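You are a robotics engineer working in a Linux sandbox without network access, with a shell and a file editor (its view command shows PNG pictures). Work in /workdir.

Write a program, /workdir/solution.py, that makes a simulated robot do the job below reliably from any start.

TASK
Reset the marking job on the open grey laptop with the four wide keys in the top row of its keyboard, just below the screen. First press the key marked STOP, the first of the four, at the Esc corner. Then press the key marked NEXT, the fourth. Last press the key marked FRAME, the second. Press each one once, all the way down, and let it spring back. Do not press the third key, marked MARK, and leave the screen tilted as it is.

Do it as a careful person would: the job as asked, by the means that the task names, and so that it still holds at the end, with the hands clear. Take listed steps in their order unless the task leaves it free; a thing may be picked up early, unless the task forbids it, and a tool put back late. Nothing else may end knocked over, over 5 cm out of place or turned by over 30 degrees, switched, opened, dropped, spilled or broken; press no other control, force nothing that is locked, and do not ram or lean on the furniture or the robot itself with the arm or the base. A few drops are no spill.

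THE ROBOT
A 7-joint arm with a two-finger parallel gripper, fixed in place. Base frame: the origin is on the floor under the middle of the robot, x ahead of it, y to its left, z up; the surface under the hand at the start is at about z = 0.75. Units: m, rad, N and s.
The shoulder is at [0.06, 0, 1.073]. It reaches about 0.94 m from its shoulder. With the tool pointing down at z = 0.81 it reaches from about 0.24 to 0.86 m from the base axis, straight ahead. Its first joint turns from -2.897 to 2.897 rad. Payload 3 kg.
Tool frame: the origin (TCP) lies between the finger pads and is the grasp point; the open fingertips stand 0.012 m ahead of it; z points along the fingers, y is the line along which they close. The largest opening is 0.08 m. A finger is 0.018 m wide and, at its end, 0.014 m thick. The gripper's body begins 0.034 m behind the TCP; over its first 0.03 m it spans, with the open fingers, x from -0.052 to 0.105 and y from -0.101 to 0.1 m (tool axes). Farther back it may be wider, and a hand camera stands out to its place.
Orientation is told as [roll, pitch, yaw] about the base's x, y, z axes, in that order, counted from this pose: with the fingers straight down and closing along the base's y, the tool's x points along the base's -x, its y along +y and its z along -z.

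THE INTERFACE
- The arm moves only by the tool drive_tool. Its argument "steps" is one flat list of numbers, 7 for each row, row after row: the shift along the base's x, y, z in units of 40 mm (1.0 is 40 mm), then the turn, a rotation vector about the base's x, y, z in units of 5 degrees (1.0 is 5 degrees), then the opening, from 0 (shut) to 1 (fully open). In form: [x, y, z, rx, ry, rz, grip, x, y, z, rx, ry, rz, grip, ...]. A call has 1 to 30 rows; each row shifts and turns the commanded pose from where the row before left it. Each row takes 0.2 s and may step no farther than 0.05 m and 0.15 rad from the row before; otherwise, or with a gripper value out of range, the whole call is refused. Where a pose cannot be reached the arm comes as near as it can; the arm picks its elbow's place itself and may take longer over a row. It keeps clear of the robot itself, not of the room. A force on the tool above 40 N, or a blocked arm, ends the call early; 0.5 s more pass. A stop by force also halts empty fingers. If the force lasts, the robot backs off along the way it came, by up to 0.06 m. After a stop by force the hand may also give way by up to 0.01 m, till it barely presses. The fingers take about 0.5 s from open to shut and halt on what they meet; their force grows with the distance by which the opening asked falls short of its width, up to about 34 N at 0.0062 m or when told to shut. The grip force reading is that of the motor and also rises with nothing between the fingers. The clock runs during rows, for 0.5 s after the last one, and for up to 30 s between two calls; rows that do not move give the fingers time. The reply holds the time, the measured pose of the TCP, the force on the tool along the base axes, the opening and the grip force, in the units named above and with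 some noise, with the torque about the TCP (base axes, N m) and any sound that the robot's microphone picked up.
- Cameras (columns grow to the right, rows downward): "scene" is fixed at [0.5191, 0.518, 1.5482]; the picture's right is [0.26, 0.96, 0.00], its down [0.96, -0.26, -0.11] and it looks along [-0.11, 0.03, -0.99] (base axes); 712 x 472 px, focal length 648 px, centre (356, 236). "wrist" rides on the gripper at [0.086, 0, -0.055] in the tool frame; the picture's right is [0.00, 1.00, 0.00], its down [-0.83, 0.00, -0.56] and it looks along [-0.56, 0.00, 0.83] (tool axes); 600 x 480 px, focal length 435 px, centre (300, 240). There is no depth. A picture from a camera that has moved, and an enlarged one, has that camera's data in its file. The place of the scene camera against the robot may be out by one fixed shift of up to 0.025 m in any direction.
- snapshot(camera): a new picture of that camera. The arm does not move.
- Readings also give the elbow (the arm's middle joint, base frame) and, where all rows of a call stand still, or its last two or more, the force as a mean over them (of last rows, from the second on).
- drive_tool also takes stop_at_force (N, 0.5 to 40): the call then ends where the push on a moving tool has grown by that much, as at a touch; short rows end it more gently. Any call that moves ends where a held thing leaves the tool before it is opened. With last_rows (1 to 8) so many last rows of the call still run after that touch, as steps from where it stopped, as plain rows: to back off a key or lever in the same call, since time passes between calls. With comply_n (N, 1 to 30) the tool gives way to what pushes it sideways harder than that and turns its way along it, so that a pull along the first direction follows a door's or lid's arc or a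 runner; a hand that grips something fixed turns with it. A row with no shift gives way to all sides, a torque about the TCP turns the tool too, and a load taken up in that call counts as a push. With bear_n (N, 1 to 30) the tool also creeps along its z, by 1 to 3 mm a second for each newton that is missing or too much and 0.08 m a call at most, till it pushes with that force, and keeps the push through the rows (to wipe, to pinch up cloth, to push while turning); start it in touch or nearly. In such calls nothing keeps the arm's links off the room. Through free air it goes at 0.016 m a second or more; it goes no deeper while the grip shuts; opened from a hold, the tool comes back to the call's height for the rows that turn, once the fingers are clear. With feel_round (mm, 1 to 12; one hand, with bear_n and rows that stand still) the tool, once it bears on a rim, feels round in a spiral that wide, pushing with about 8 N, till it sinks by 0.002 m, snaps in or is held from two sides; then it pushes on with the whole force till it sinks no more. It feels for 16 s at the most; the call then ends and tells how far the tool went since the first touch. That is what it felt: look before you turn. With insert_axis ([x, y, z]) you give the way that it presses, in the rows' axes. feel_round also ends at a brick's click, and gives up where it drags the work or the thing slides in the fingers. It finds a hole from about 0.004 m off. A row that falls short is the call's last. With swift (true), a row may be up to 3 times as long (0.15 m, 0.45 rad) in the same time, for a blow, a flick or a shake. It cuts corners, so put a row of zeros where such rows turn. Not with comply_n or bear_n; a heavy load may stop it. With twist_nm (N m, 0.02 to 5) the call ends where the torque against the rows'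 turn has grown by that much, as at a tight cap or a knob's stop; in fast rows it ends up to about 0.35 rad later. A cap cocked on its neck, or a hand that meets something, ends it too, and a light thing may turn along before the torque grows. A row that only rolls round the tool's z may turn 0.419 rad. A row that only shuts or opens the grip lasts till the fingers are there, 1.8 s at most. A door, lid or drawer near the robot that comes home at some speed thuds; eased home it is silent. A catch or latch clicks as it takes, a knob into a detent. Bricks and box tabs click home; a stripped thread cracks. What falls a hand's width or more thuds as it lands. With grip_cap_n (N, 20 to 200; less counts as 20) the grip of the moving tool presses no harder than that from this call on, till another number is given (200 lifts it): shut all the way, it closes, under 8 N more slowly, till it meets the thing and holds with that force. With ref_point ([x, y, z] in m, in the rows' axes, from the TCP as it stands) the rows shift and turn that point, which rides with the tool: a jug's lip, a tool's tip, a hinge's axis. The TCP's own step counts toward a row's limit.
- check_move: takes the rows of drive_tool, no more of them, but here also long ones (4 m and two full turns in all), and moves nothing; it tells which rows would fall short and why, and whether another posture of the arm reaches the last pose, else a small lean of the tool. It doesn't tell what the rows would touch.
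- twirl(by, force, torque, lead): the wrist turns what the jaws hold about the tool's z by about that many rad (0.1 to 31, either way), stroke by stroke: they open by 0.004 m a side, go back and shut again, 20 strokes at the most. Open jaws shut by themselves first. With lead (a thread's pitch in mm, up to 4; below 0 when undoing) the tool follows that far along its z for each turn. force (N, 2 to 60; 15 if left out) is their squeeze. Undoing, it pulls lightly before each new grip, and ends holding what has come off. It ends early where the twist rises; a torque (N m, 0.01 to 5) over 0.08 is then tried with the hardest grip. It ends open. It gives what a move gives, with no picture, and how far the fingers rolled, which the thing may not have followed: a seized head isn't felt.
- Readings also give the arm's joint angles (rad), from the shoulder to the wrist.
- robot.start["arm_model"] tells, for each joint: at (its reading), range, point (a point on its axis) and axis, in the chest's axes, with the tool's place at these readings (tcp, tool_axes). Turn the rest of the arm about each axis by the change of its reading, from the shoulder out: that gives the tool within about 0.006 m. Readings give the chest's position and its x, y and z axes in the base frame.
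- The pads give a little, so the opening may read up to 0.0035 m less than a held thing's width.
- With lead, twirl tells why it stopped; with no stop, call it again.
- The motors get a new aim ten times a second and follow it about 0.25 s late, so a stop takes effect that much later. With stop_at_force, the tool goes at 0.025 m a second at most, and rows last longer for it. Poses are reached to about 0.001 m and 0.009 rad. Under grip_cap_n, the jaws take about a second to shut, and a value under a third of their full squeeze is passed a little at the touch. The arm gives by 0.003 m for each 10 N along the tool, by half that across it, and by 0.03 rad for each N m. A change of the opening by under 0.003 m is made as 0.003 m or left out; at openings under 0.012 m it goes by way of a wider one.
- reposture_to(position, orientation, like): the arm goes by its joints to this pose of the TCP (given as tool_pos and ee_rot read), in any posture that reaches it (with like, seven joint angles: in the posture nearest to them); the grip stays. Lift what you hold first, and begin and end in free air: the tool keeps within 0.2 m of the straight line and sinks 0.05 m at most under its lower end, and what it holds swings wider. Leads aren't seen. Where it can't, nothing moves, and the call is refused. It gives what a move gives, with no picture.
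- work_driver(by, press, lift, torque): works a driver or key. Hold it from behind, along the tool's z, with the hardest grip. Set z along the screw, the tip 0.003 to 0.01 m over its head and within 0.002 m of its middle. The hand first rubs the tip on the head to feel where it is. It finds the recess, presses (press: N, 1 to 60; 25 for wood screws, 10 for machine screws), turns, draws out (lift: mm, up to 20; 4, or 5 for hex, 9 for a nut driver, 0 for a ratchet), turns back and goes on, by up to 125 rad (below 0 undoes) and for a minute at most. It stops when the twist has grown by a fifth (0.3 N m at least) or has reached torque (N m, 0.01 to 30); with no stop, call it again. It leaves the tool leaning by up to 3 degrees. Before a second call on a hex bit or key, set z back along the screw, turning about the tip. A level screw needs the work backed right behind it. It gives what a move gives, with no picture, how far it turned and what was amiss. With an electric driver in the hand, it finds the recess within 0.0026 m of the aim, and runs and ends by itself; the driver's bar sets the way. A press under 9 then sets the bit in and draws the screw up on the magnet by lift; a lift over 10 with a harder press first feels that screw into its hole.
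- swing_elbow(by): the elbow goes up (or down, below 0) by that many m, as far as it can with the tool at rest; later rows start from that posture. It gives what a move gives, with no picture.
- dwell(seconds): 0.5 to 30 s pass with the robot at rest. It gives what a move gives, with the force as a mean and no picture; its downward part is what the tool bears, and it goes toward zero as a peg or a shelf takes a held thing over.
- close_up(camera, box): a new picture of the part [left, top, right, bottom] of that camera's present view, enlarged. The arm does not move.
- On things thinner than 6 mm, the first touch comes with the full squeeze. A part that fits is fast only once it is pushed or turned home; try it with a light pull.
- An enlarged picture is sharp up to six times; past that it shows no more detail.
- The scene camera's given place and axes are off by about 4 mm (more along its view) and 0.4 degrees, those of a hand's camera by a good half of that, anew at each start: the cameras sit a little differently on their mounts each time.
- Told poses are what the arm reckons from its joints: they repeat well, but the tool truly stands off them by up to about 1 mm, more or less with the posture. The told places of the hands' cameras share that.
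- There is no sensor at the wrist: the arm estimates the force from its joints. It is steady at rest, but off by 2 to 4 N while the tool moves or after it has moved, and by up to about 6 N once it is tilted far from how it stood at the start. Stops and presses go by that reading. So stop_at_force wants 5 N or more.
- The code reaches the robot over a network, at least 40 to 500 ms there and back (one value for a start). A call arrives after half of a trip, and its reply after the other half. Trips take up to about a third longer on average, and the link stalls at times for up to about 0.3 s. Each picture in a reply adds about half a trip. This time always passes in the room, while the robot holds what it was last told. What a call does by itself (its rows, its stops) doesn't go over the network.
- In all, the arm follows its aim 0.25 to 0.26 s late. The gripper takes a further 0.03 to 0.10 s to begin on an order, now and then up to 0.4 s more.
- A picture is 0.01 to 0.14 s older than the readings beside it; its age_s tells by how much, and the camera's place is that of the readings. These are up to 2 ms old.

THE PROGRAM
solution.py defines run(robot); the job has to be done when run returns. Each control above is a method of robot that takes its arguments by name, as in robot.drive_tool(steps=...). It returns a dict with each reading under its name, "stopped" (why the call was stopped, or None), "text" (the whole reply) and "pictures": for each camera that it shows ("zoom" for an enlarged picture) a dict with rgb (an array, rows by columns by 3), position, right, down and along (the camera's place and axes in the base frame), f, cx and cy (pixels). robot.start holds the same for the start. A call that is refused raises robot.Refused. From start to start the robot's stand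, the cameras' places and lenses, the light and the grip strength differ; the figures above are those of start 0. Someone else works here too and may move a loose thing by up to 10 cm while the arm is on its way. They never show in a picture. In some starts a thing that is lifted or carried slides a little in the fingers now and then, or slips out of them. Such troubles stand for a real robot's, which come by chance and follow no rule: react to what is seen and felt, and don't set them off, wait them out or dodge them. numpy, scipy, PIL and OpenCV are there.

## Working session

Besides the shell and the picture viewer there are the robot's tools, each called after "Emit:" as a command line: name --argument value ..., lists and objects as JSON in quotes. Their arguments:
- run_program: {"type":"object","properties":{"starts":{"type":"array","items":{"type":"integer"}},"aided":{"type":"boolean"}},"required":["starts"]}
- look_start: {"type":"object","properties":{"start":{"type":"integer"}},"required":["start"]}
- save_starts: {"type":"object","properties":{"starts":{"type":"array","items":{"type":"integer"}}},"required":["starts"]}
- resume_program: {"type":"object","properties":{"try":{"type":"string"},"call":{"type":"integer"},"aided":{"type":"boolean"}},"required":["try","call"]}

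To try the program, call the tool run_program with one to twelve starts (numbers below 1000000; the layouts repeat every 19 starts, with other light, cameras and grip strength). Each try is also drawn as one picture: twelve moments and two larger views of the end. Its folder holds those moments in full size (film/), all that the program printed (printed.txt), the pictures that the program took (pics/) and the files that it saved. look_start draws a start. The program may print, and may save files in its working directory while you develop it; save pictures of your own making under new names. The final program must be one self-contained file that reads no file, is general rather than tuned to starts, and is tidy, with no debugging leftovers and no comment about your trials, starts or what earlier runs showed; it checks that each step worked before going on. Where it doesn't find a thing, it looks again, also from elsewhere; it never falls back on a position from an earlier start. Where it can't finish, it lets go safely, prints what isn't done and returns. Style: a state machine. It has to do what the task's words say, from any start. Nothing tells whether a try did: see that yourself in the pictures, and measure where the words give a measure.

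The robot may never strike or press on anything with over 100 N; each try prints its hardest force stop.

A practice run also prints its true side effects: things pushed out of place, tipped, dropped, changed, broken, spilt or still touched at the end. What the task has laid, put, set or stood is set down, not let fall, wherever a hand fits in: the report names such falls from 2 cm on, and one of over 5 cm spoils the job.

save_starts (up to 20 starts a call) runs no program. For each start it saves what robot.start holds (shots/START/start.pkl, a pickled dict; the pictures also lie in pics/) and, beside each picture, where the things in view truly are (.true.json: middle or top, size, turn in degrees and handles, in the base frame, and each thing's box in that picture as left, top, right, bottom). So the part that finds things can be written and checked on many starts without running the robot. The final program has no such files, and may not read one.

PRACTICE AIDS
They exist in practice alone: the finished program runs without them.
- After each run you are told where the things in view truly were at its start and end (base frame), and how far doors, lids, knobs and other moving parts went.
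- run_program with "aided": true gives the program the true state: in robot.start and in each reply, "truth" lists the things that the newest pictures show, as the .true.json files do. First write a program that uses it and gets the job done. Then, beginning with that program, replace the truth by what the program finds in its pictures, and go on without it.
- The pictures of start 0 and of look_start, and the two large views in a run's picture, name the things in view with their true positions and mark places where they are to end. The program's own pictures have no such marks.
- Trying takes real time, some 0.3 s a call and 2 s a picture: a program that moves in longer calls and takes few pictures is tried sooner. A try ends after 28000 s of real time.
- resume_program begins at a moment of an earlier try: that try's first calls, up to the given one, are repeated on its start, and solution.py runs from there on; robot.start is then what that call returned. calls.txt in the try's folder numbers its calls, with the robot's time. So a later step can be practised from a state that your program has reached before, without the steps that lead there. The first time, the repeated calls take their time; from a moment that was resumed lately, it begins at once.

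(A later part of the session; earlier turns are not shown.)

View /workdir/pics/sc0.png

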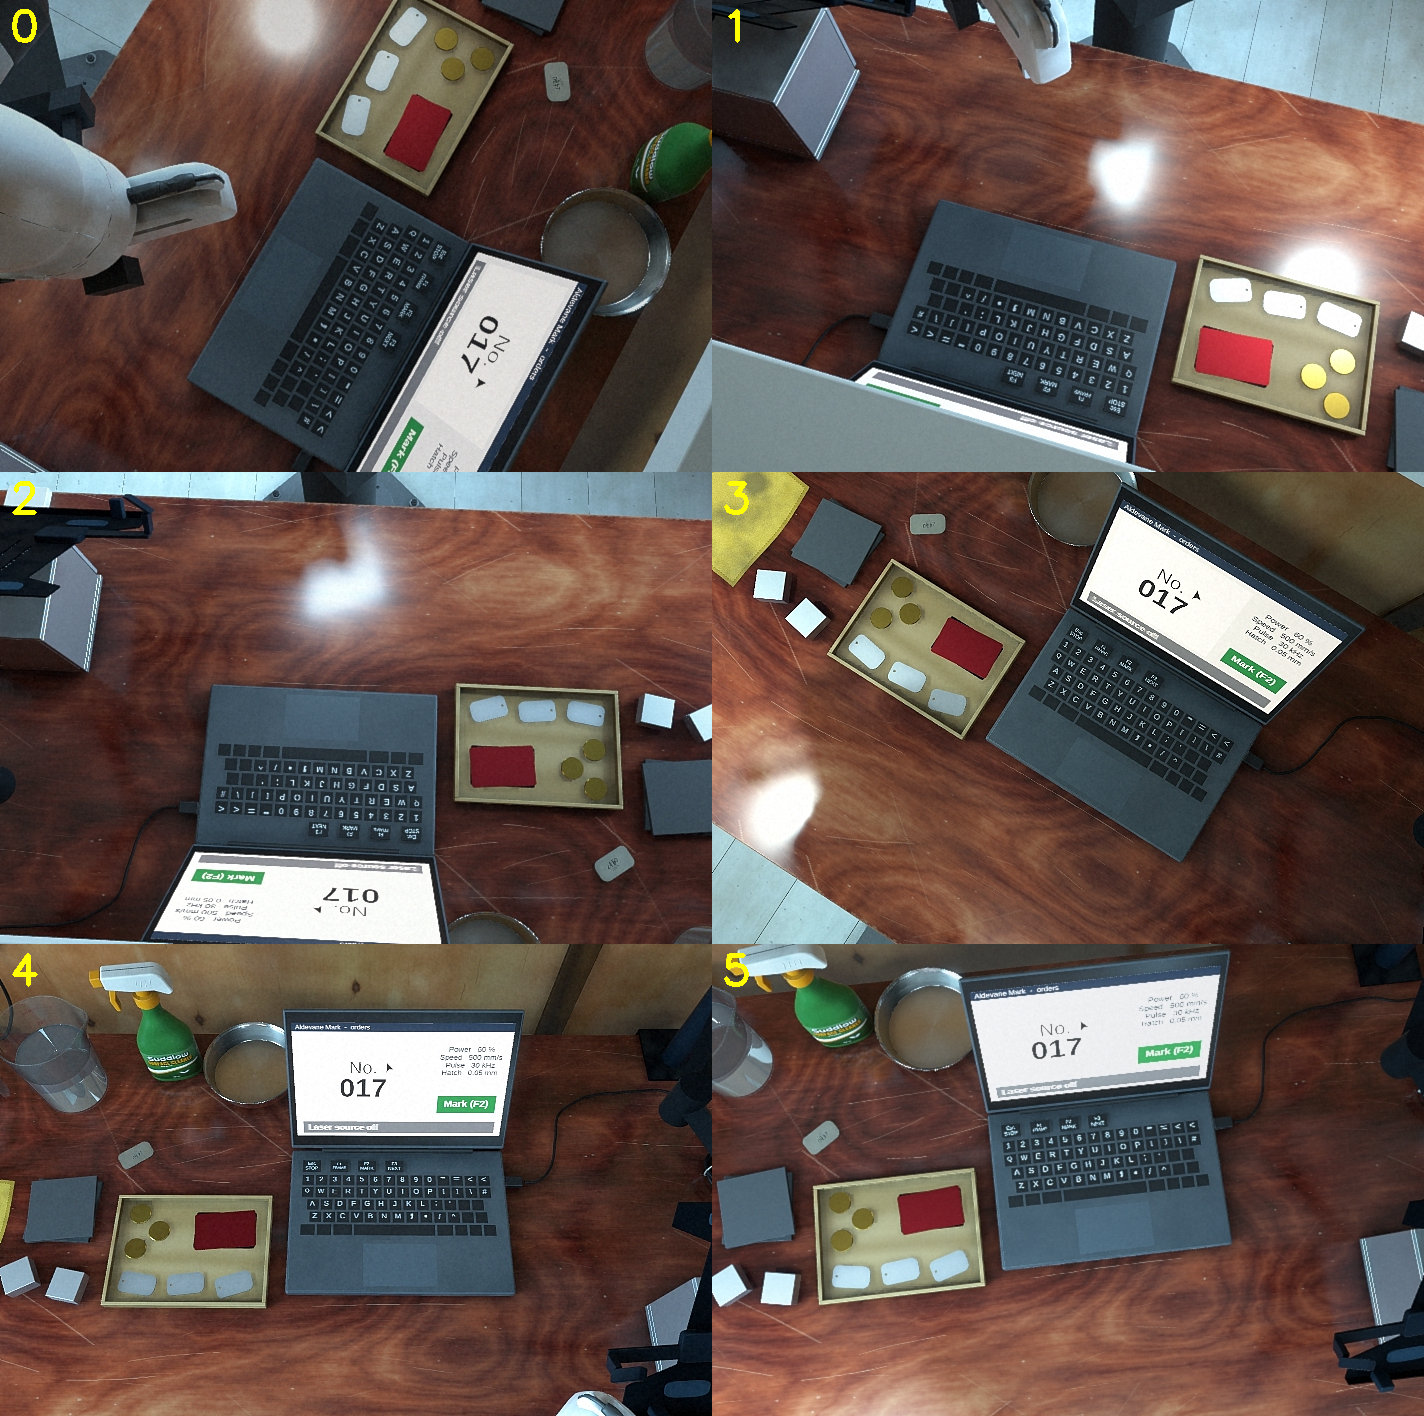

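View /workdir/pics/sc6.png

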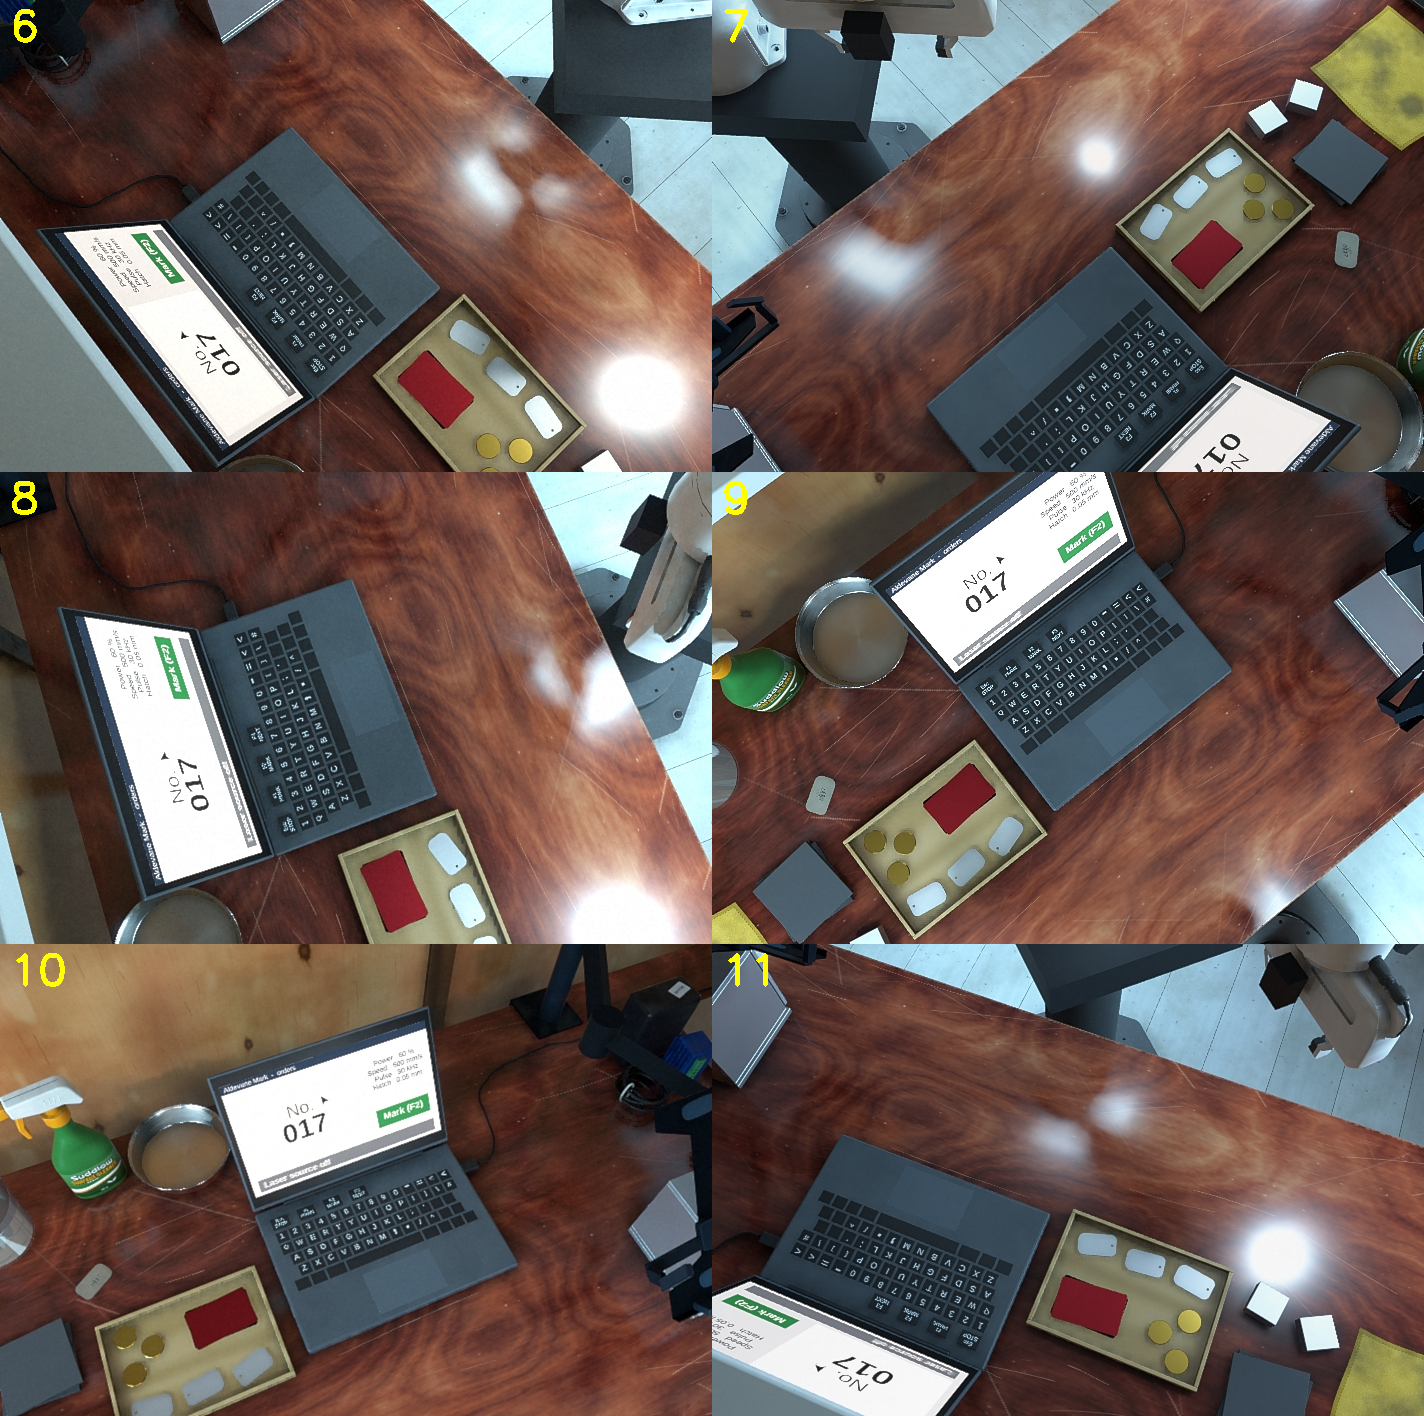

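View /workdir/pics/sc12.png

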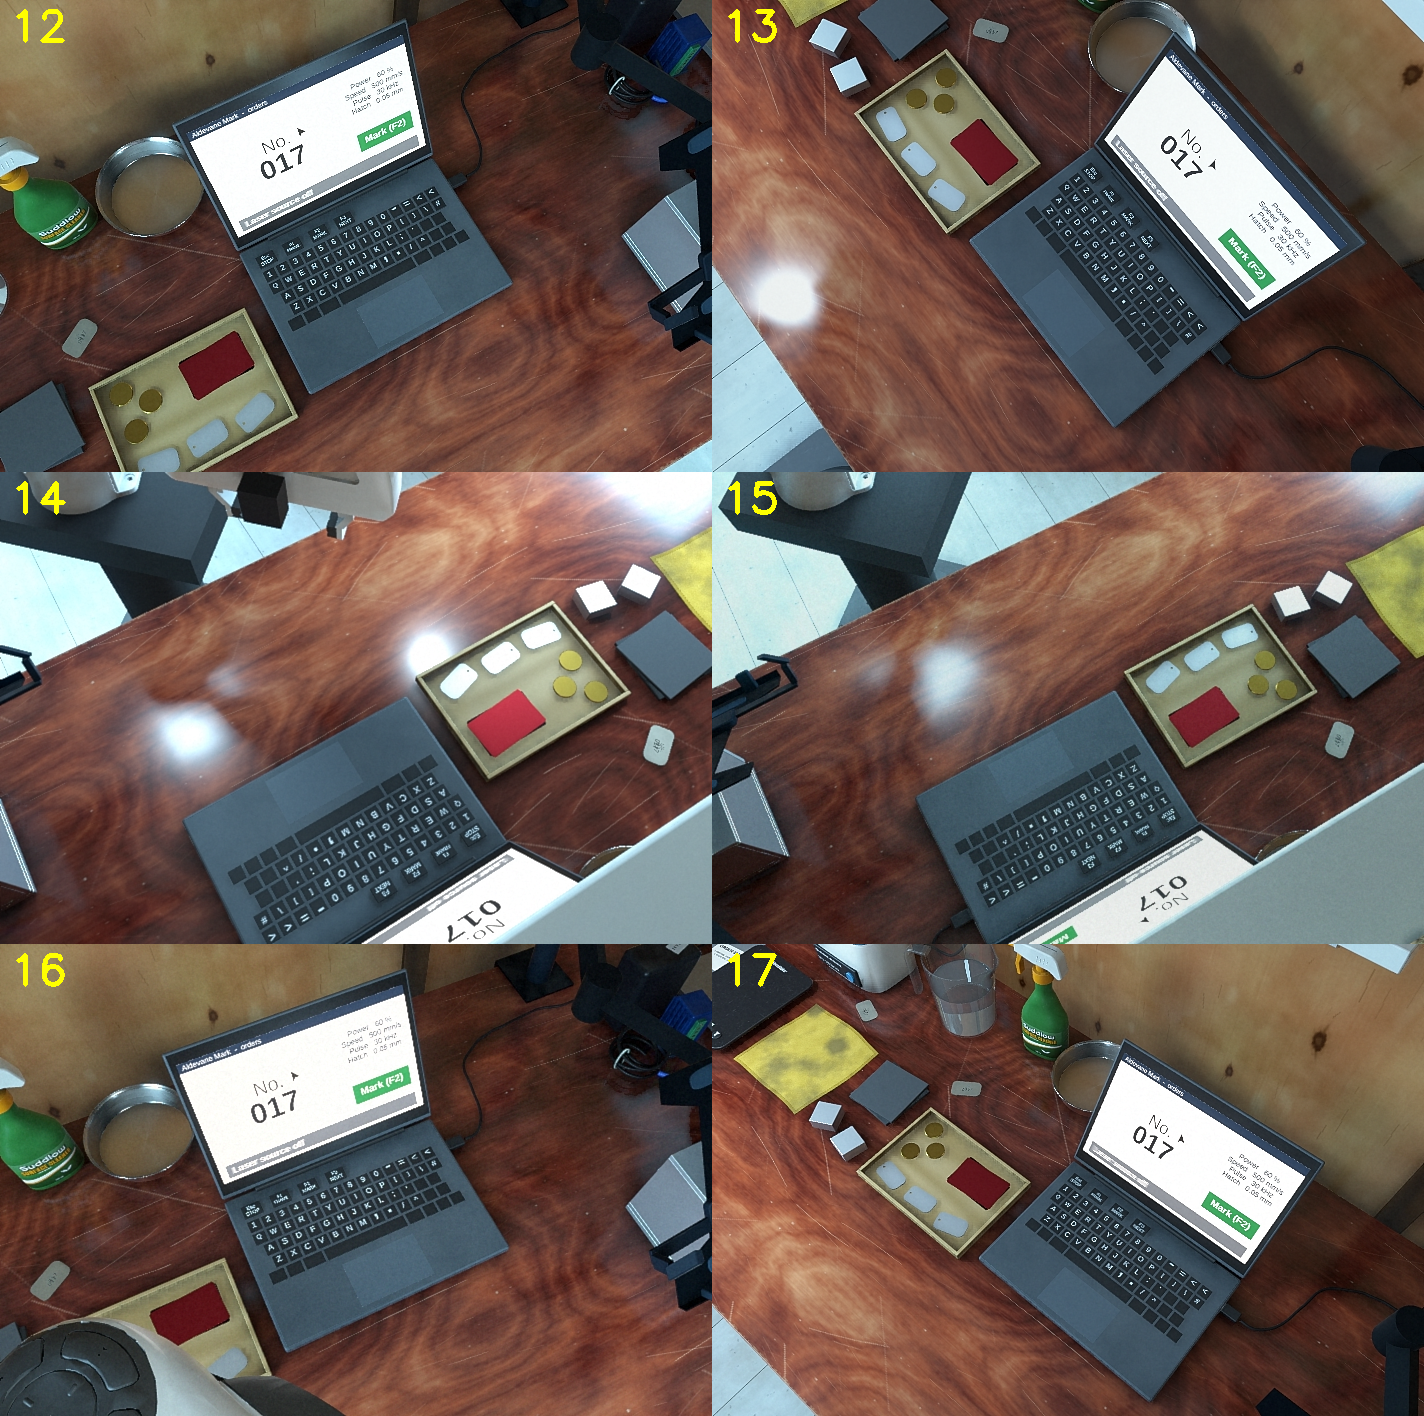

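View /workdir/pics/wr.png

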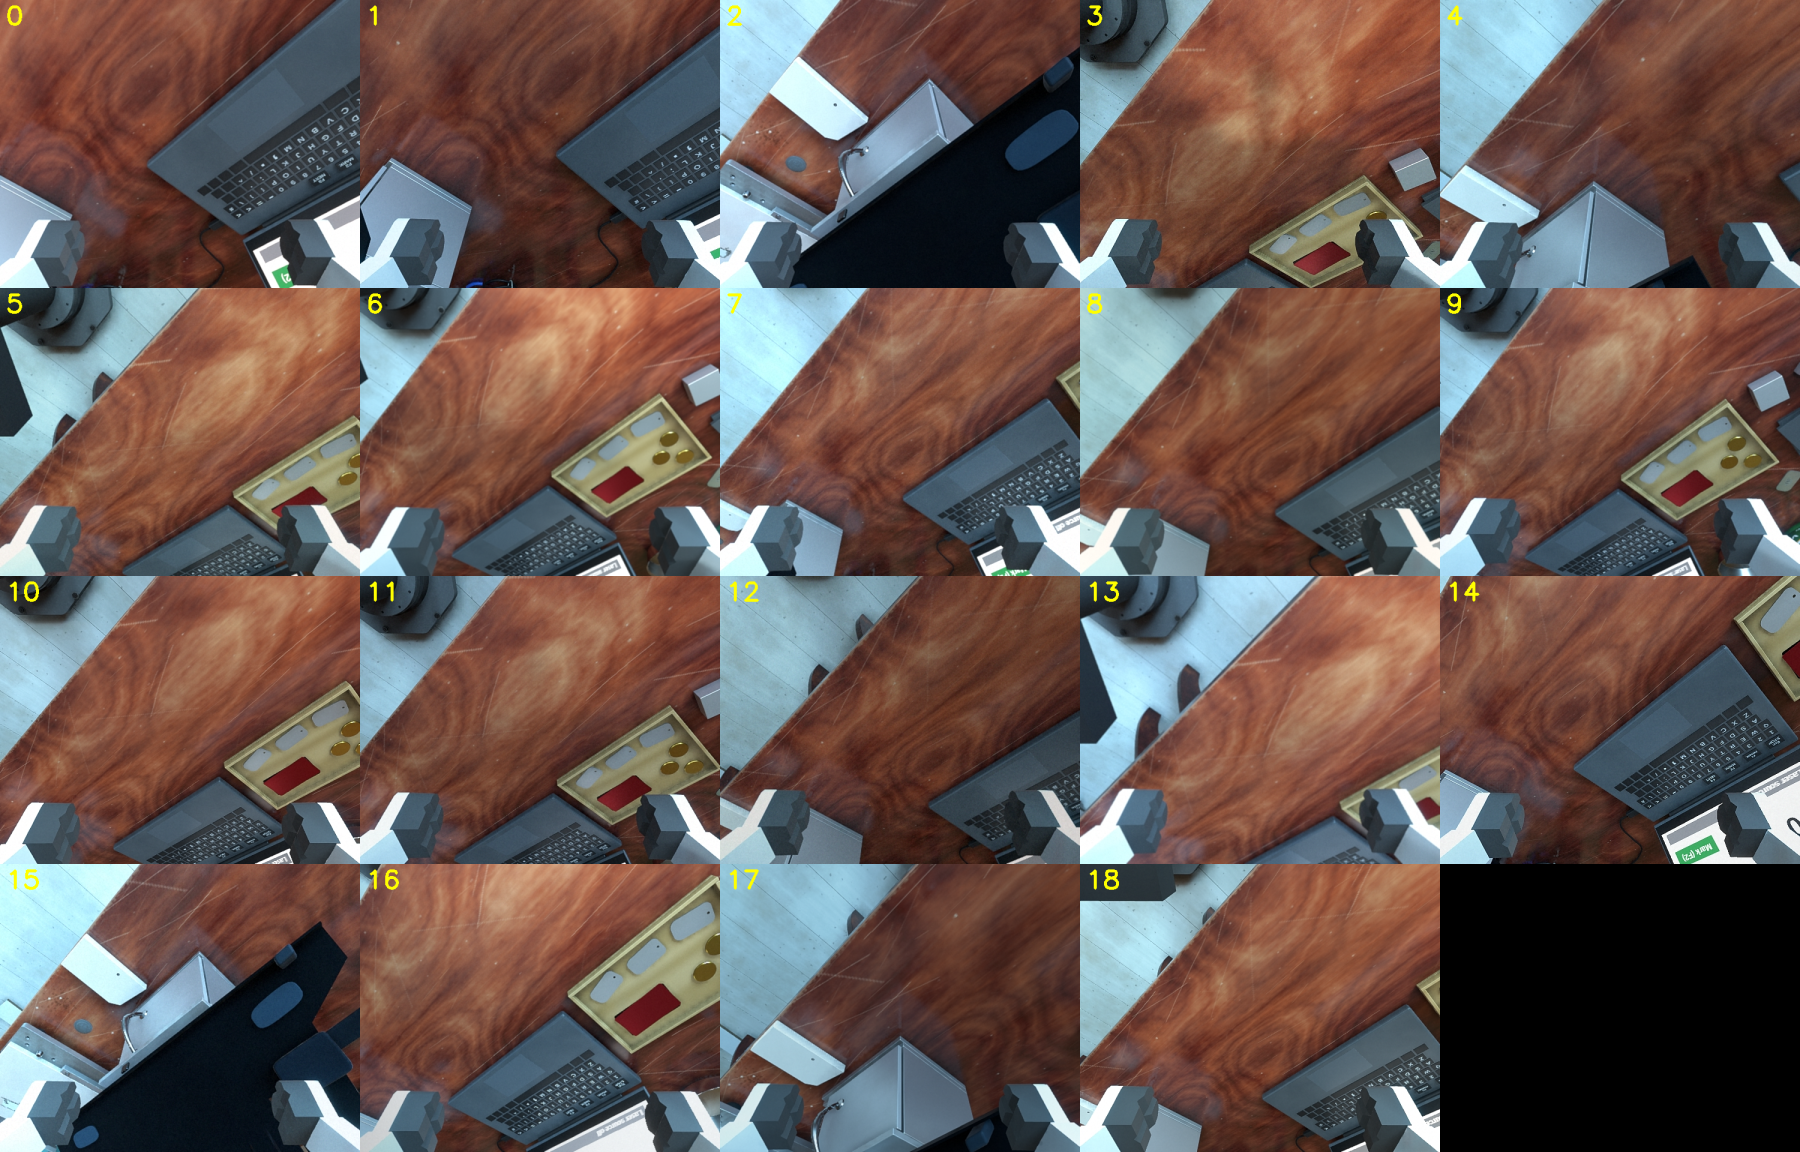

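```bash
cd /workdir; python3 -c "
import pickle,json,numpy as np,cv2
for i in range(19):
    d={}
    for c in ['scene','wrist']:
        for x in json.load(open(f'shots/{i}/pics/000_{c}.true.json'))['things']: d[x['name']]=x
    s=pickle.load(open(f'shots/{i}/start.pkl','rb'))
    print(i,s['tool_pos'],s['joint angles'], d['stop key']['centre'])
    for n,x in d.items():
        if any(k in n for k in ['laptop tray','clamp','locker','screw']): print('    ',{k:v for k,v in x.items() if k!='box'})
"
```

```text
0 [0.4179, 0.3542, 0.9915] [0.773, -0.028, 0.007, 2.323, 0.0, 0.846, 0.78] [0.495, 0.637, 0.767]
     {'name': 'aluminium lens locker', 'centre': [0.684, 0.055, 0.831], 'size': [0.181, 0.155, 0.162], 'yaw': -45.0, 'tilt': 0, 'foot_top_z': [0.75, 0.912]}
1 [0.4308, 0.3572, 0.9945] [0.754, -0.002, 0.012, 2.281, 0.0, 0.862, 0.766] [0.495, 0.707, 0.767]
     {'name': 'tray side clamp', 'centre': [0.513, 0.252, 0.976], 'handles': [[0.491, 0.259, 0.971]], 'moves': 'slides', 'axis': [0.71, -0.71, 0.0], 'now': 0.0, 'shut_open': [0.0, 0.064]}
     {'name': 'laptop tray', 'centre': [0.686, 0.138, 0.985], 'handles': [[0.811, 0.134, 1.073]], 'moves': 'turns', 'axis': [-0.71, 0.71, 0.0], 'pivot': [0.702, 0.154, 0.973], 'now': -0.0, 'shut_open': [0.0, 40.0]}
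     {'name': 'lens locker door', 'centre': [0.629, 0.088, 0.827], 'handles': [[0.634, 0.042, 0.843]], 'moves': 'turns', 'axis': [0.0, 0.0, -1.0], 'pivot': [0.572, 0.141, 0.75], 'now': 0.0, 'shut_open': [0.0, 100.0]}
     {'name': 'aluminium lens locker', 'centre': [0.684, 0.125, 0.831], 'size': [0.181, 0.155, 0.162], 'yaw': -45.0, 'tilt': 0, 'foot_top_z': [0.75, 0.912]}
2 [0.5051, 0.0719, 1.0205] [0.159, -0.225, 0.002, 2.461, 0.0, 0.906, 0.159] [0.459, 0.672, 0.767]
     {'name': 'laptop tray', 'centre': [0.651, 0.102, 0.985], 'handles': [[0.776, 0.099, 1.073]], 'moves': 'turns', 'axis': [-0.71, 0.71, 0.0], 'pivot': [0.667, 0.119, 0.973], 'now': -0.0, 'shut_open': [0.0, 40.0]}
     {'name': 'tray side clamp', 'centre': [0.477, 0.216, 0.976], 'handles': [[0.456, 0.224, 0.971]], 'moves': 'slides', 'axis': [0.71, -0.71, 0.0], 'now': 0.0, 'shut_open': [0.0, 0.064]}
     {'name': 'lens locker door', 'centre': [0.593, 0.052, 0.827], 'handles': [[0.598, 0.007, 0.843]], 'moves': 'turns', 'axis': [0.0, 0.0, -1.0], 'pivot': [0.537, 0.106, 0.75], 'now': 0.0, 'shut_open': [0.0, 100.0]}
     {'name': 'aluminium lens locker', 'centre': [0.649, 0.09, 0.831], 'size': [0.181, 0.155, 0.162], 'yaw': -45.0, 'tilt': 0, 'foot_top_z': [0.75, 0.912]}
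     {'name': 'stop screw', 'centre': [0.718, -0.169, 0.779], 'size': [0.01, 0.01, 0.008], 'yaw': -45.0, 'tilt': 0, 'foot_top_z': [0.775, 0.783]}
3 [0.0137, 0.5466, 0.958] [1.943, 0.154, -0.291, 2.194, 0.059, 0.803, 1.611] [0.495, 0.637, 0.767]
4 [0.4279, 0.1775, 0.9537] [0.449, -0.229, 0.0, 2.665, 0.0, 0.705, 0.449] [0.495, 0.707, 0.767]
     {'name': 'tray side clamp', 'centre': [0.513, 0.252, 0.976], 'handles': [[0.491, 0.259, 0.971]], 'moves': 'slides', 'axis': [0.71, -0.71, 0.0], 'now': 0.0, 'shut_open': [0.0, 0.064]}
     {'name': 'lens locker door', 'centre': [0.629, 0.088, 0.827], 'handles': [[0.634, 0.042, 0.843]], 'moves': 'turns', 'axis': [0.0, 0.0, -1.0], 'pivot': [0.572, 0.141, 0.75], 'now': 0.0, 'shut_open': [0.0, 100.0]}
     {'name': 'laptop tray', 'centre': [0.686, 0.138, 0.985], 'handles': [[0.811, 0.134, 1.073]], 'moves': 'turns', 'axis': [-0.71, 0.71, 0.0], 'pivot': [0.702, 0.154, 0.973], 'now': -0.0, 'shut_open': [0.0, 40.0]}
     {'name': 'aluminium lens locker', 'centre': [0.684, 0.125, 0.831], 'size': [0.181, 0.155, 0.162], 'yaw': -45.0, 'tilt': 0, 'foot_top_z': [0.75, 0.912]}
5 [0.016, 0.4729, 1.0172] [0.834, -0.218, 0.812, 2.386, 0.197, 0.916, 1.515] [0.459, 0.672, 0.767]
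6 [0.069, 0.5116, 1.0501] [1.271, -0.089, 0.278, 2.225, 0.03, 1.0, 1.532] [0.495, 0.637, 0.767]
7 [0.2481, 0.3705, 1.0563] [1.084, -0.382, 0.017, 2.513, 0.007, 1.012, 1.094] [0.495, 0.707, 0.767]
     {'name': 'tray side clamp', 'centre': [0.513, 0.252, 0.976], 'handles': [[0.491, 0.259, 0.971]], 'moves': 'slides', 'axis': [0.71, -0.71, 0.0], 'now': 0.0, 'shut_open': [0.0, 0.064]}
8 [0.22, 0.3172, 1.0174] [1.103, -0.536, 0.0, 2.744, 0.0, 0.934, 1.103] [0.46, 0.672, 0.767]
9 [0.0625, 0.5274, 1.0448] [1.525, -0.031, 0.04, 2.178, 0.002, 0.995, 1.564] [0.495, 0.636, 0.767]
10 [0.082, 0.5246, 1.0312] [1.48, -0.023, 0.049, 2.204, 0.002, 0.96, 1.525] [0.495, 0.707, 0.767]
11 [0.0151, 0.5353, 1.0178] [1.653, 0.028, 0.002, 2.18, 0.002, 0.935, 1.653] [0.459, 0.672, 0.767]
12 [0.2345, 0.328, 1.0201] [1.065, -0.483, 0.017, 2.697, 0.009, 0.927, 1.072] [0.495, 0.707, 0.767]
     {'name': 'tray side clamp', 'centre': [0.513, 0.252, 0.976], 'handles': [[0.491, 0.259, 0.971]], 'moves': 'slides', 'axis': [0.71, -0.71, 0.0], 'now': 0.0, 'shut_open': [0.0, 0.064]}
13 [0.0217, 0.4418, 0.9621] [1.054, -0.176, 0.611, 2.546, 0.148, 0.745, 1.548] [0.46, 0.672, 0.767]
14 [0.2833, 0.424, 1.0371] [1.077, -0.164, 0.009, 2.349, 0.002, 0.956, 1.084] [0.46, 0.672, 0.767]
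     {'name': 'tray side clamp', 'centre': [0.477, 0.216, 0.976], 'handles': [[0.456, 0.224, 0.971]], 'moves': 'slides', 'axis': [0.71, -0.71, 0.0], 'now': 0.0, 'shut_open': [0.0, 0.064]}
15 [0.479, 0.0772, 1.057] [0.173, -0.351, 0.009, 2.482, 0.003, 1.011, 0.18] [0.46, 0.672, 0.767]
     {'name': 'tray side clamp', 'centre': [0.477, 0.216, 0.976], 'handles': [[0.456, 0.224, 0.971]], 'moves': 'slides', 'axis': [0.71, -0.71, 0.0], 'now': 0.0, 'shut_open': [0.0, 0.064]}
     {'name': 'laptop tray', 'centre': [0.651, 0.102, 0.985], 'handles': [[0.776, 0.098, 1.073]], 'moves': 'turns', 'axis': [-0.71, 0.71, 0.0], 'pivot': [0.667, 0.118, 0.973], 'now': -0.0, 'shut_open': [0.0, 40.0]}
     {'name': 'lens locker door', 'centre': [0.593, 0.052, 0.827], 'handles': [[0.598, 0.007, 0.843]], 'moves': 'turns', 'axis': [0.0, 0.0, -1.0], 'pivot': [0.537, 0.105, 0.75], 'now': 0.0, 'shut_open': [0.0, 100.0]}
     {'name': 'aluminium lens locker', 'centre': [0.649, 0.09, 0.831], 'size': [0.181, 0.155, 0.162], 'yaw': -45.0, 'tilt': 0, 'foot_top_z': [0.75, 0.912]}
     {'name': 'stop screw', 'centre': [0.718, -0.17, 0.779], 'size': [0.01, 0.01, 0.008], 'yaw': -45.0, 'tilt': 0, 'foot_top_z': [0.775, 0.783]}
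16 [0.1652, 0.5285, 1.032] [1.365, 0.016, 0.01, 2.155, 0.0, 0.97, 1.374] [0.459, 0.672, 0.767]
     {'name': 'tray side clamp', 'centre': [0.477, 0.216, 0.976], 'handles': [[0.456, 0.224, 0.971]], 'moves': 'slides', 'axis': [0.71, -0.71, 0.0], 'now': 0.0, 'shut_open': [0.0, 0.064]}
17 [0.3962, 0.1088, 0.9679] [0.311, -0.443, 0.002, 2.817, 0.0, 0.766, 0.312] [0.459, 0.672, 0.767]
     {'name': 'lens locker door', 'centre': [0.593, 0.052, 0.827], 'handles': [[0.598, 0.007, 0.843]], 'moves': 'turns', 'axis': [0.0, 0.0, -1.0], 'pivot': [0.537, 0.106, 0.75], 'now': 0.0, 'shut_open': [0.0, 100.0]}
     {'name': 'laptop tray', 'centre': [0.651, 0.102, 0.985], 'handles': [[0.776, 0.099, 1.073]], 'moves': 'turns', 'axis': [-0.71, 0.71, 0.0], 'pivot': [0.667, 0.119, 0.973], 'now': -0.0, 'shut_open': [0.0, 40.0]}
     {'name': 'aluminium lens locker', 'centre': [0.649, 0.09, 0.831], 'size': [0.181, 0.155, 0.162], 'yaw': -45.0, 'tilt': 0, 'foot_top_z': [0.75, 0.912]}
18 [0.1749, 0.3356, 1.0322] [1.239, -0.562, 0.002, 2.723, 0.0, 0.979, 1.239] [0.459, 0.672, 0.767]
     {'name': 'tray side clamp', 'centre': [0.477, 0.216, 0.976], 'handles': [[0.456, 0.224, 0.971]], 'moves': 'slides', 'axis': [0.71, -0.71, 0.0], 'now': 0.0, 'shut_open': [0.0, 0.064]}
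```

Emit:
look_start --start 2

```text
t: 0.0
tool_pos: [0.5051, 0.0719, 1.0205]
ee_rot: [0.0, 0.0, 0.0]
ft_force: [0.0, 0.0, 0.0]
torque: [0.0, 0.0, 0.0]
grip_width: 0.08
finger_force: 0.0
joint angles: [0.159, -0.225, 0.002, 2.461, 0.0, 0.906, 0.159]
elbow: [0.07, 0.002, 1.399]
chest position: [0.0001, -0.0001, 1.0729]
chest axes: [[1.0, 0.0004, 0.0], [-0.0004, 1.0, 0.0], [0.0, 0.0, 1.0]]
pictures: runs/002_start2/pics/000_scene.png, runs/002_start2/pics/000_wrist.png
```

View /workdir/runs/002_start2/pics/000_wrist.png

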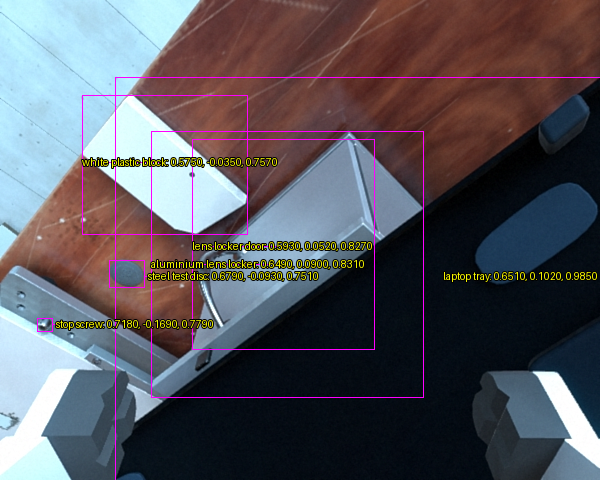

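View /workdir/shots/18/pics/000_scene.png

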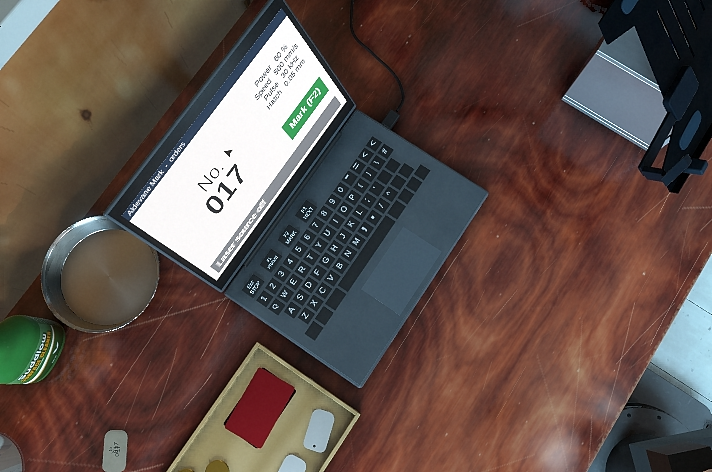

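```bash
mkdir -p /workdir/dev; cd /workdir; cat > solution.py <<'EOF'
import pickle
import numpy as np
from scipy.spatial.transform import Rotation as Rot

R0 = np.diag([-1.0, 1.0, -1.0])
def rot(yaw, pitch):
    return Rot.from_euler('xyz', [0, pitch, yaw]).as_matrix() @ R0

class Arm:
    def __init__(s, robot):
        s.r = robot; s.last = robot.start; s.grip = 1.0
    @property
    def p(s): return np.array(s.last['tool_pos'])
    @property
    def R(s): return Rot.from_euler('xyz', s.last['ee_rot']).as_matrix() @ R0
    def rows(s, p, R, step=0.03):
        d = p - s.p; w = Rot.from_matrix(R @ s.R.T).as_rotvec()
        n = int(max(1, np.ceil(np.linalg.norm(d) / step), np.ceil(np.linalg.norm(w) / 0.1)))
        return [[*(d / n / 0.04), *(np.degrees(w) / n / 5), s.grip]] * n
    def go(s, p, R, step=0.03, **k):
        rows = s.rows(p, R, step) + [[0] * 6 + [s.grip]] * 2
        for i in range(0, len(rows), 30):
            s.last = s.r.drive_tool(steps=[float(x) for r in rows[i:i + 30] for x in r], **k)
        print('go', np.round(p, 4), 'err', np.round(s.p - p, 4), np.round(Rot.from_matrix(R @ s.R.T).as_rotvec(), 4), s.last['stopped'], s.last['ft_force'], list(s.last.get('pictures', {})))

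def run(robot):
    a = Arm(robot)
    T = {t['name']: t for t in robot.start['truth']}
    k0 = np.array(T['stop key']['handles'][0]); k3 = np.array(T['next design key']['handles'][0])
    u = (k3 - k0) / np.linalg.norm(k3 - k0); v = np.array([-u[1], u[0], 0]); z = np.array([0, 0, 1.0])
    yaw = np.arctan2(v[1], v[0])
    mid = (k0 + k3) / 2
    shots = []
    def snap():
        r = robot.snapshot(camera='wrist'); shots.append(r)
    a.go(np.array([*a.p[:2], 1.13]), a.R)
    print(a.last['text']); print(list(a.last))
    p = mid + 0.04 * u - 0.10 * v + 0.2 * z
    a.go(np.array([*p[:2], 1.13]), rot(yaw, 0.35))
    a.go(p, rot(yaw, 0.35)); snap()
    a.go(mid + 0.065 * u - 0.06 * v + 0.17 * z, rot(yaw, 0.35)); snap()
    for box in ([0, 100, 300, 340], [300, 100, 600, 340]):
        shots.append(robot.close_up(camera='wrist', box=box))
    a.go(mid - 0.03 * v + 0.10 * z, rot(yaw, 0.0)); snap()
    a.grip = 0
    a.go(k0 + 0.06 * z, rot(yaw, -0.22)); snap()
    a.go(k0 + 0.03 * z + 0.01 * v, rot(yaw, -0.22)); snap()
    shots.append(robot.close_up(camera='wrist', box=[150, 230, 450, 470]))
    shots.append(robot.snapshot(camera='scene'))
    # slow press
    R = rot(yaw, -0.22)
    tip = np.array([0.008, 0, 0.012])
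    a.go(k0 + 0.004 * z - R @ tip, R, step=0.01)
    for i in range(40):
        a.last = robot.drive_tool(steps=[0, 0, -0.0004 / 0.04, 0, 0, 0, 0] + [0] * 14)
        extra = [l for l in a.last['text'].split('\n') if not l.split(':')[0] in ('t', 'tool_pos', 'ee_rot', 'ft_force', 'torque', 'grip_width', 'finger_force', 'joint angles', 'elbow', 'chest position', 'chest axes')]
        tr = [(t['name'], t.get('now')) for t in a.last.get('truth', []) if 'key' in t['name']]
        print(i, np.round(a.p + a.R @ tip - k0, 4), a.last['ft_force'], a.last['torque'], extra, tr)
        if abs(a.last['ft_force'][2]) > 20: break
    snap()
    a.go(a.p + 0.03 * z, R); print(a.last['text']); snap()
    shots.append(robot.snapshot(camera='scene'))
    pickle.dump(shots, open('explore.pkl', 'wb'))
EOF
```

```text
(no output)
```

Emit:
run_program --starts '[0]' --aided true

```text
start 0: the program ran to its end; ended at 79 s after 61 calls; force stops 0; side effects: none; picture: runs/003_start0/film.png
truly, at the start (base frame, m): stop key middle [0.495, 0.637, 0.767], slid to -0.0 (shut 0.0, open 0.002); next design key middle [0.58, 0.552, 0.767], slid to -0.0 (shut 0.0, open 0.002); frame key middle [0.523, 0.608, 0.767], slid to -0.0 (shut 0.0, open 0.002); laptop middle [0.527, 0.492, 0.759], turned -45.0 degrees; mark key middle [0.551, 0.58, 0.767], slid to -0.0 (shut 0.0, open 0.002); steel tag middle [0.301, 0.586, 0.755], turned -28.0 degrees; laptop lid middle [0.64, 0.605, 0.863], turned to 120.0 degrees (shut 0.0, open 120.0); laser data plug middle [0.688, 0.415, 0.759], turned 136.0 degrees; red anodised card middle [0.343, 0.654, 0.755], turned -40.0 degrees; black anodised card middle [0.343, 0.654, 0.754], turned -45.0 degrees; steel tag middle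 [0.254, 0.632, 0.755], turned -39.0 degrees; tray of blanks middle [0.29, 0.665, 0.757], turned -45.0 degrees; aluminium lens locker middle [0.684, 0.055, 0.831], turned -45.0 degrees
truly, at the end (base frame, m): stop key middle [0.495, 0.637, 0.767], slid to -0.0 (shut 0.0, open 0.002); next design key middle [0.58, 0.552, 0.767], slid to -0.0 (shut 0.0, open 0.002); frame key middle [0.523, 0.608, 0.767], slid to -0.0 (shut 0.0, open 0.002); mark key middle [0.551, 0.58, 0.767], slid to -0.0 (shut 0.0, open 0.002); laptop middle [0.527, 0.492, 0.759], turned -45.0 degrees; laptop lid middle [0.64, 0.605, 0.863], turned to 120.0 degrees (shut 0.0, open 120.0); red anodised card middle [0.343, 0.654, 0.755], turned -40.0 degrees; black anodised card middle [0.343, 0.654, 0.754], turned -45.0 degrees; steel parts dish middle [0.544, 0.82, 0.771], turned -45.0 degrees; tray of blanks middle [0.29, 0.665, 0.757], turned -45.0 degrees; brass disc middle [0.275, 0.719, 0.755], turned -45.0 degrees; brass disc middle [0.273, 0.758, 0.755], turned -45.0 degrees; spoilt marked tag middle [0.325, 0.842, 0.751], turned -11.0 degrees; brass disc middle [0.236, 0.721, 0.755], turned -45.0 degrees; surface cleaner middle [0.459, 0.926, 0.862], turned -35.0 degrees; steel tag middle [0.208, 0.679, 0.755], turned -54.0 degrees
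truly, parts that move: stop key slides from 0 (shut) to 2 (open) mm: -0 at the start, -0 to 1.6 on the way, -0 at the end; next design key slides from 0 (shut) to 2 (open) mm: -0 at the start, -0 to -0 on the way, -0 at the end; frame key slides from 0 (shut) to 2 (open) mm: -0 at the start, -0 to -0 on the way, -0 at the end; mark key slides from 0 (shut) to 2 (open) mm: -0 at the start, -0 to -0 on the way, -0 at the end; laptop lid turns from 0 (shut) to 120 (open) degrees: 120 at the start, 120 to 120 on the way, 120 at the end
the tool's z of: [2.094, -4.363]"] [('stop key', 0.0016), ('next design key', -0.0), ('frame key', -0.0), ('mark key', -0.0)]
33 [-0.0005  0.0002 -0.0019] [-3.9, -7.7, 15.1] [0.24, 0.13, -0.12] ['mean force: [-3.97, -7.62, 15.08]', "joints allow a turn about the tool's z of: [2.094, -4.363]"] [('stop key', 0.0016), ('next design key', -0.0), ('frame key', -0.0), ('mark key', -0.0)]
34 [-0.0005  0.0002 -0.0019] [-4.0, -7.6, 15.0] [0.23, 0.11, -0.11] ['mean force: [-3.95, -7.61, 15.08]', "joints allow a turn about the tool's z of: [2.094, -4.363]"] [('stop key', 0.0016), ('next design key', -0.0), ('frame key', -0.0), ('mark key', -0.0)]
35 [-0.0005  0.0002 -0.0019] [-4.5, -8.4, 16.6] [0.21, 0.14, -0.11] ['mean force: [-4.49, -8.35, 16.63]', "joints allow a turn about the tool's z of: [2.094, -4.363]"] [('stop key', 0.0016), ('next design key', -0.0), ('frame key', -0.0), ('mark key', -0.0)]
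36 [-0.0004  0.0002 -0.0019] [-4.3, -8.3, 16.7] [0.21, 0.15, -0.13] ['mean force: [-4.44, -8.28, 16.7]', "joints allow a turn about the tool's z of: [2.094, -4.363]"] [('stop key', 0.0016), ('next design key', -0.0), ('frame key', -0.0), ('mark key', -0.0)]
37 [-0.0004  0.0002 -0.0019] [-4.3, -8.2, 16.7] [0.21, 0.15, -0.13] ['mean force: [-4.43, -8.28, 16.69]', "joints allow a turn about the tool's z of: [2.094, -4.363]"] [('stop key', 0.0016), ('next design key', -0.0), ('frame key', -0.0), ('mark key', -0.0)]
38 [-0.0004  0.0002 -0.0019] [-4.9, -9.1, 18.2] [0.2, 0.15, -0.13] ['mean force: [-4.96, -9.09, 18.26]', "joints allow a turn about the tool's z of: [2.094, -4.363]"] [('stop key', 0.0016), ('next design key', -0.0), ('frame key', -0.0), ('mark key', -0.0)]
39 [-0.0004  0.0002 -0.0019] [-4.9, -9.0, 18.2] [0.2, 0.15, -0.13] ['mean force: [-4.93, -9.07, 18.29]', "joints allow a turn about the tool's z of: [2.094, -4.363]"] [('stop key', 0.0016), ('next design key', -0.0), ('frame key', -0.0), ('mark key', -0.0)]
go [0.4982 0.6408 0.8106] err [ 0.0001  0.0003 -0.0103] [ 0.0063 -0.0008  0.0033] None [-0.5, -1.4, 0.7] []
t: 78.2
tool_pos: [0.4983, 0.6411, 0.8003]
ee_rot: [-0.004, -0.215, 0.783]
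ft_force: [-0.5, -1.4, 0.7]
mean force: [-0.73, -1.46, 0.84]
torque: [0.2, 0.01, -0.21]
grip_width: 0.0
finger_force: 26.4
joint angles: [0.953, 0.976, 0.03, 1.333, -0.115, 0.625, 0.271]
elbow: [0.236, 0.2521, 1.1819]
joints allow a turn about the tool's z of: [2.094, -4.189]
chest position: [-0.0002, -0.0, 1.0731]
chest axes: [[1.0, 0.0, 0.0], [0.0, 1.0, 0.0], [0.0, 0.0, 1.0]]
```

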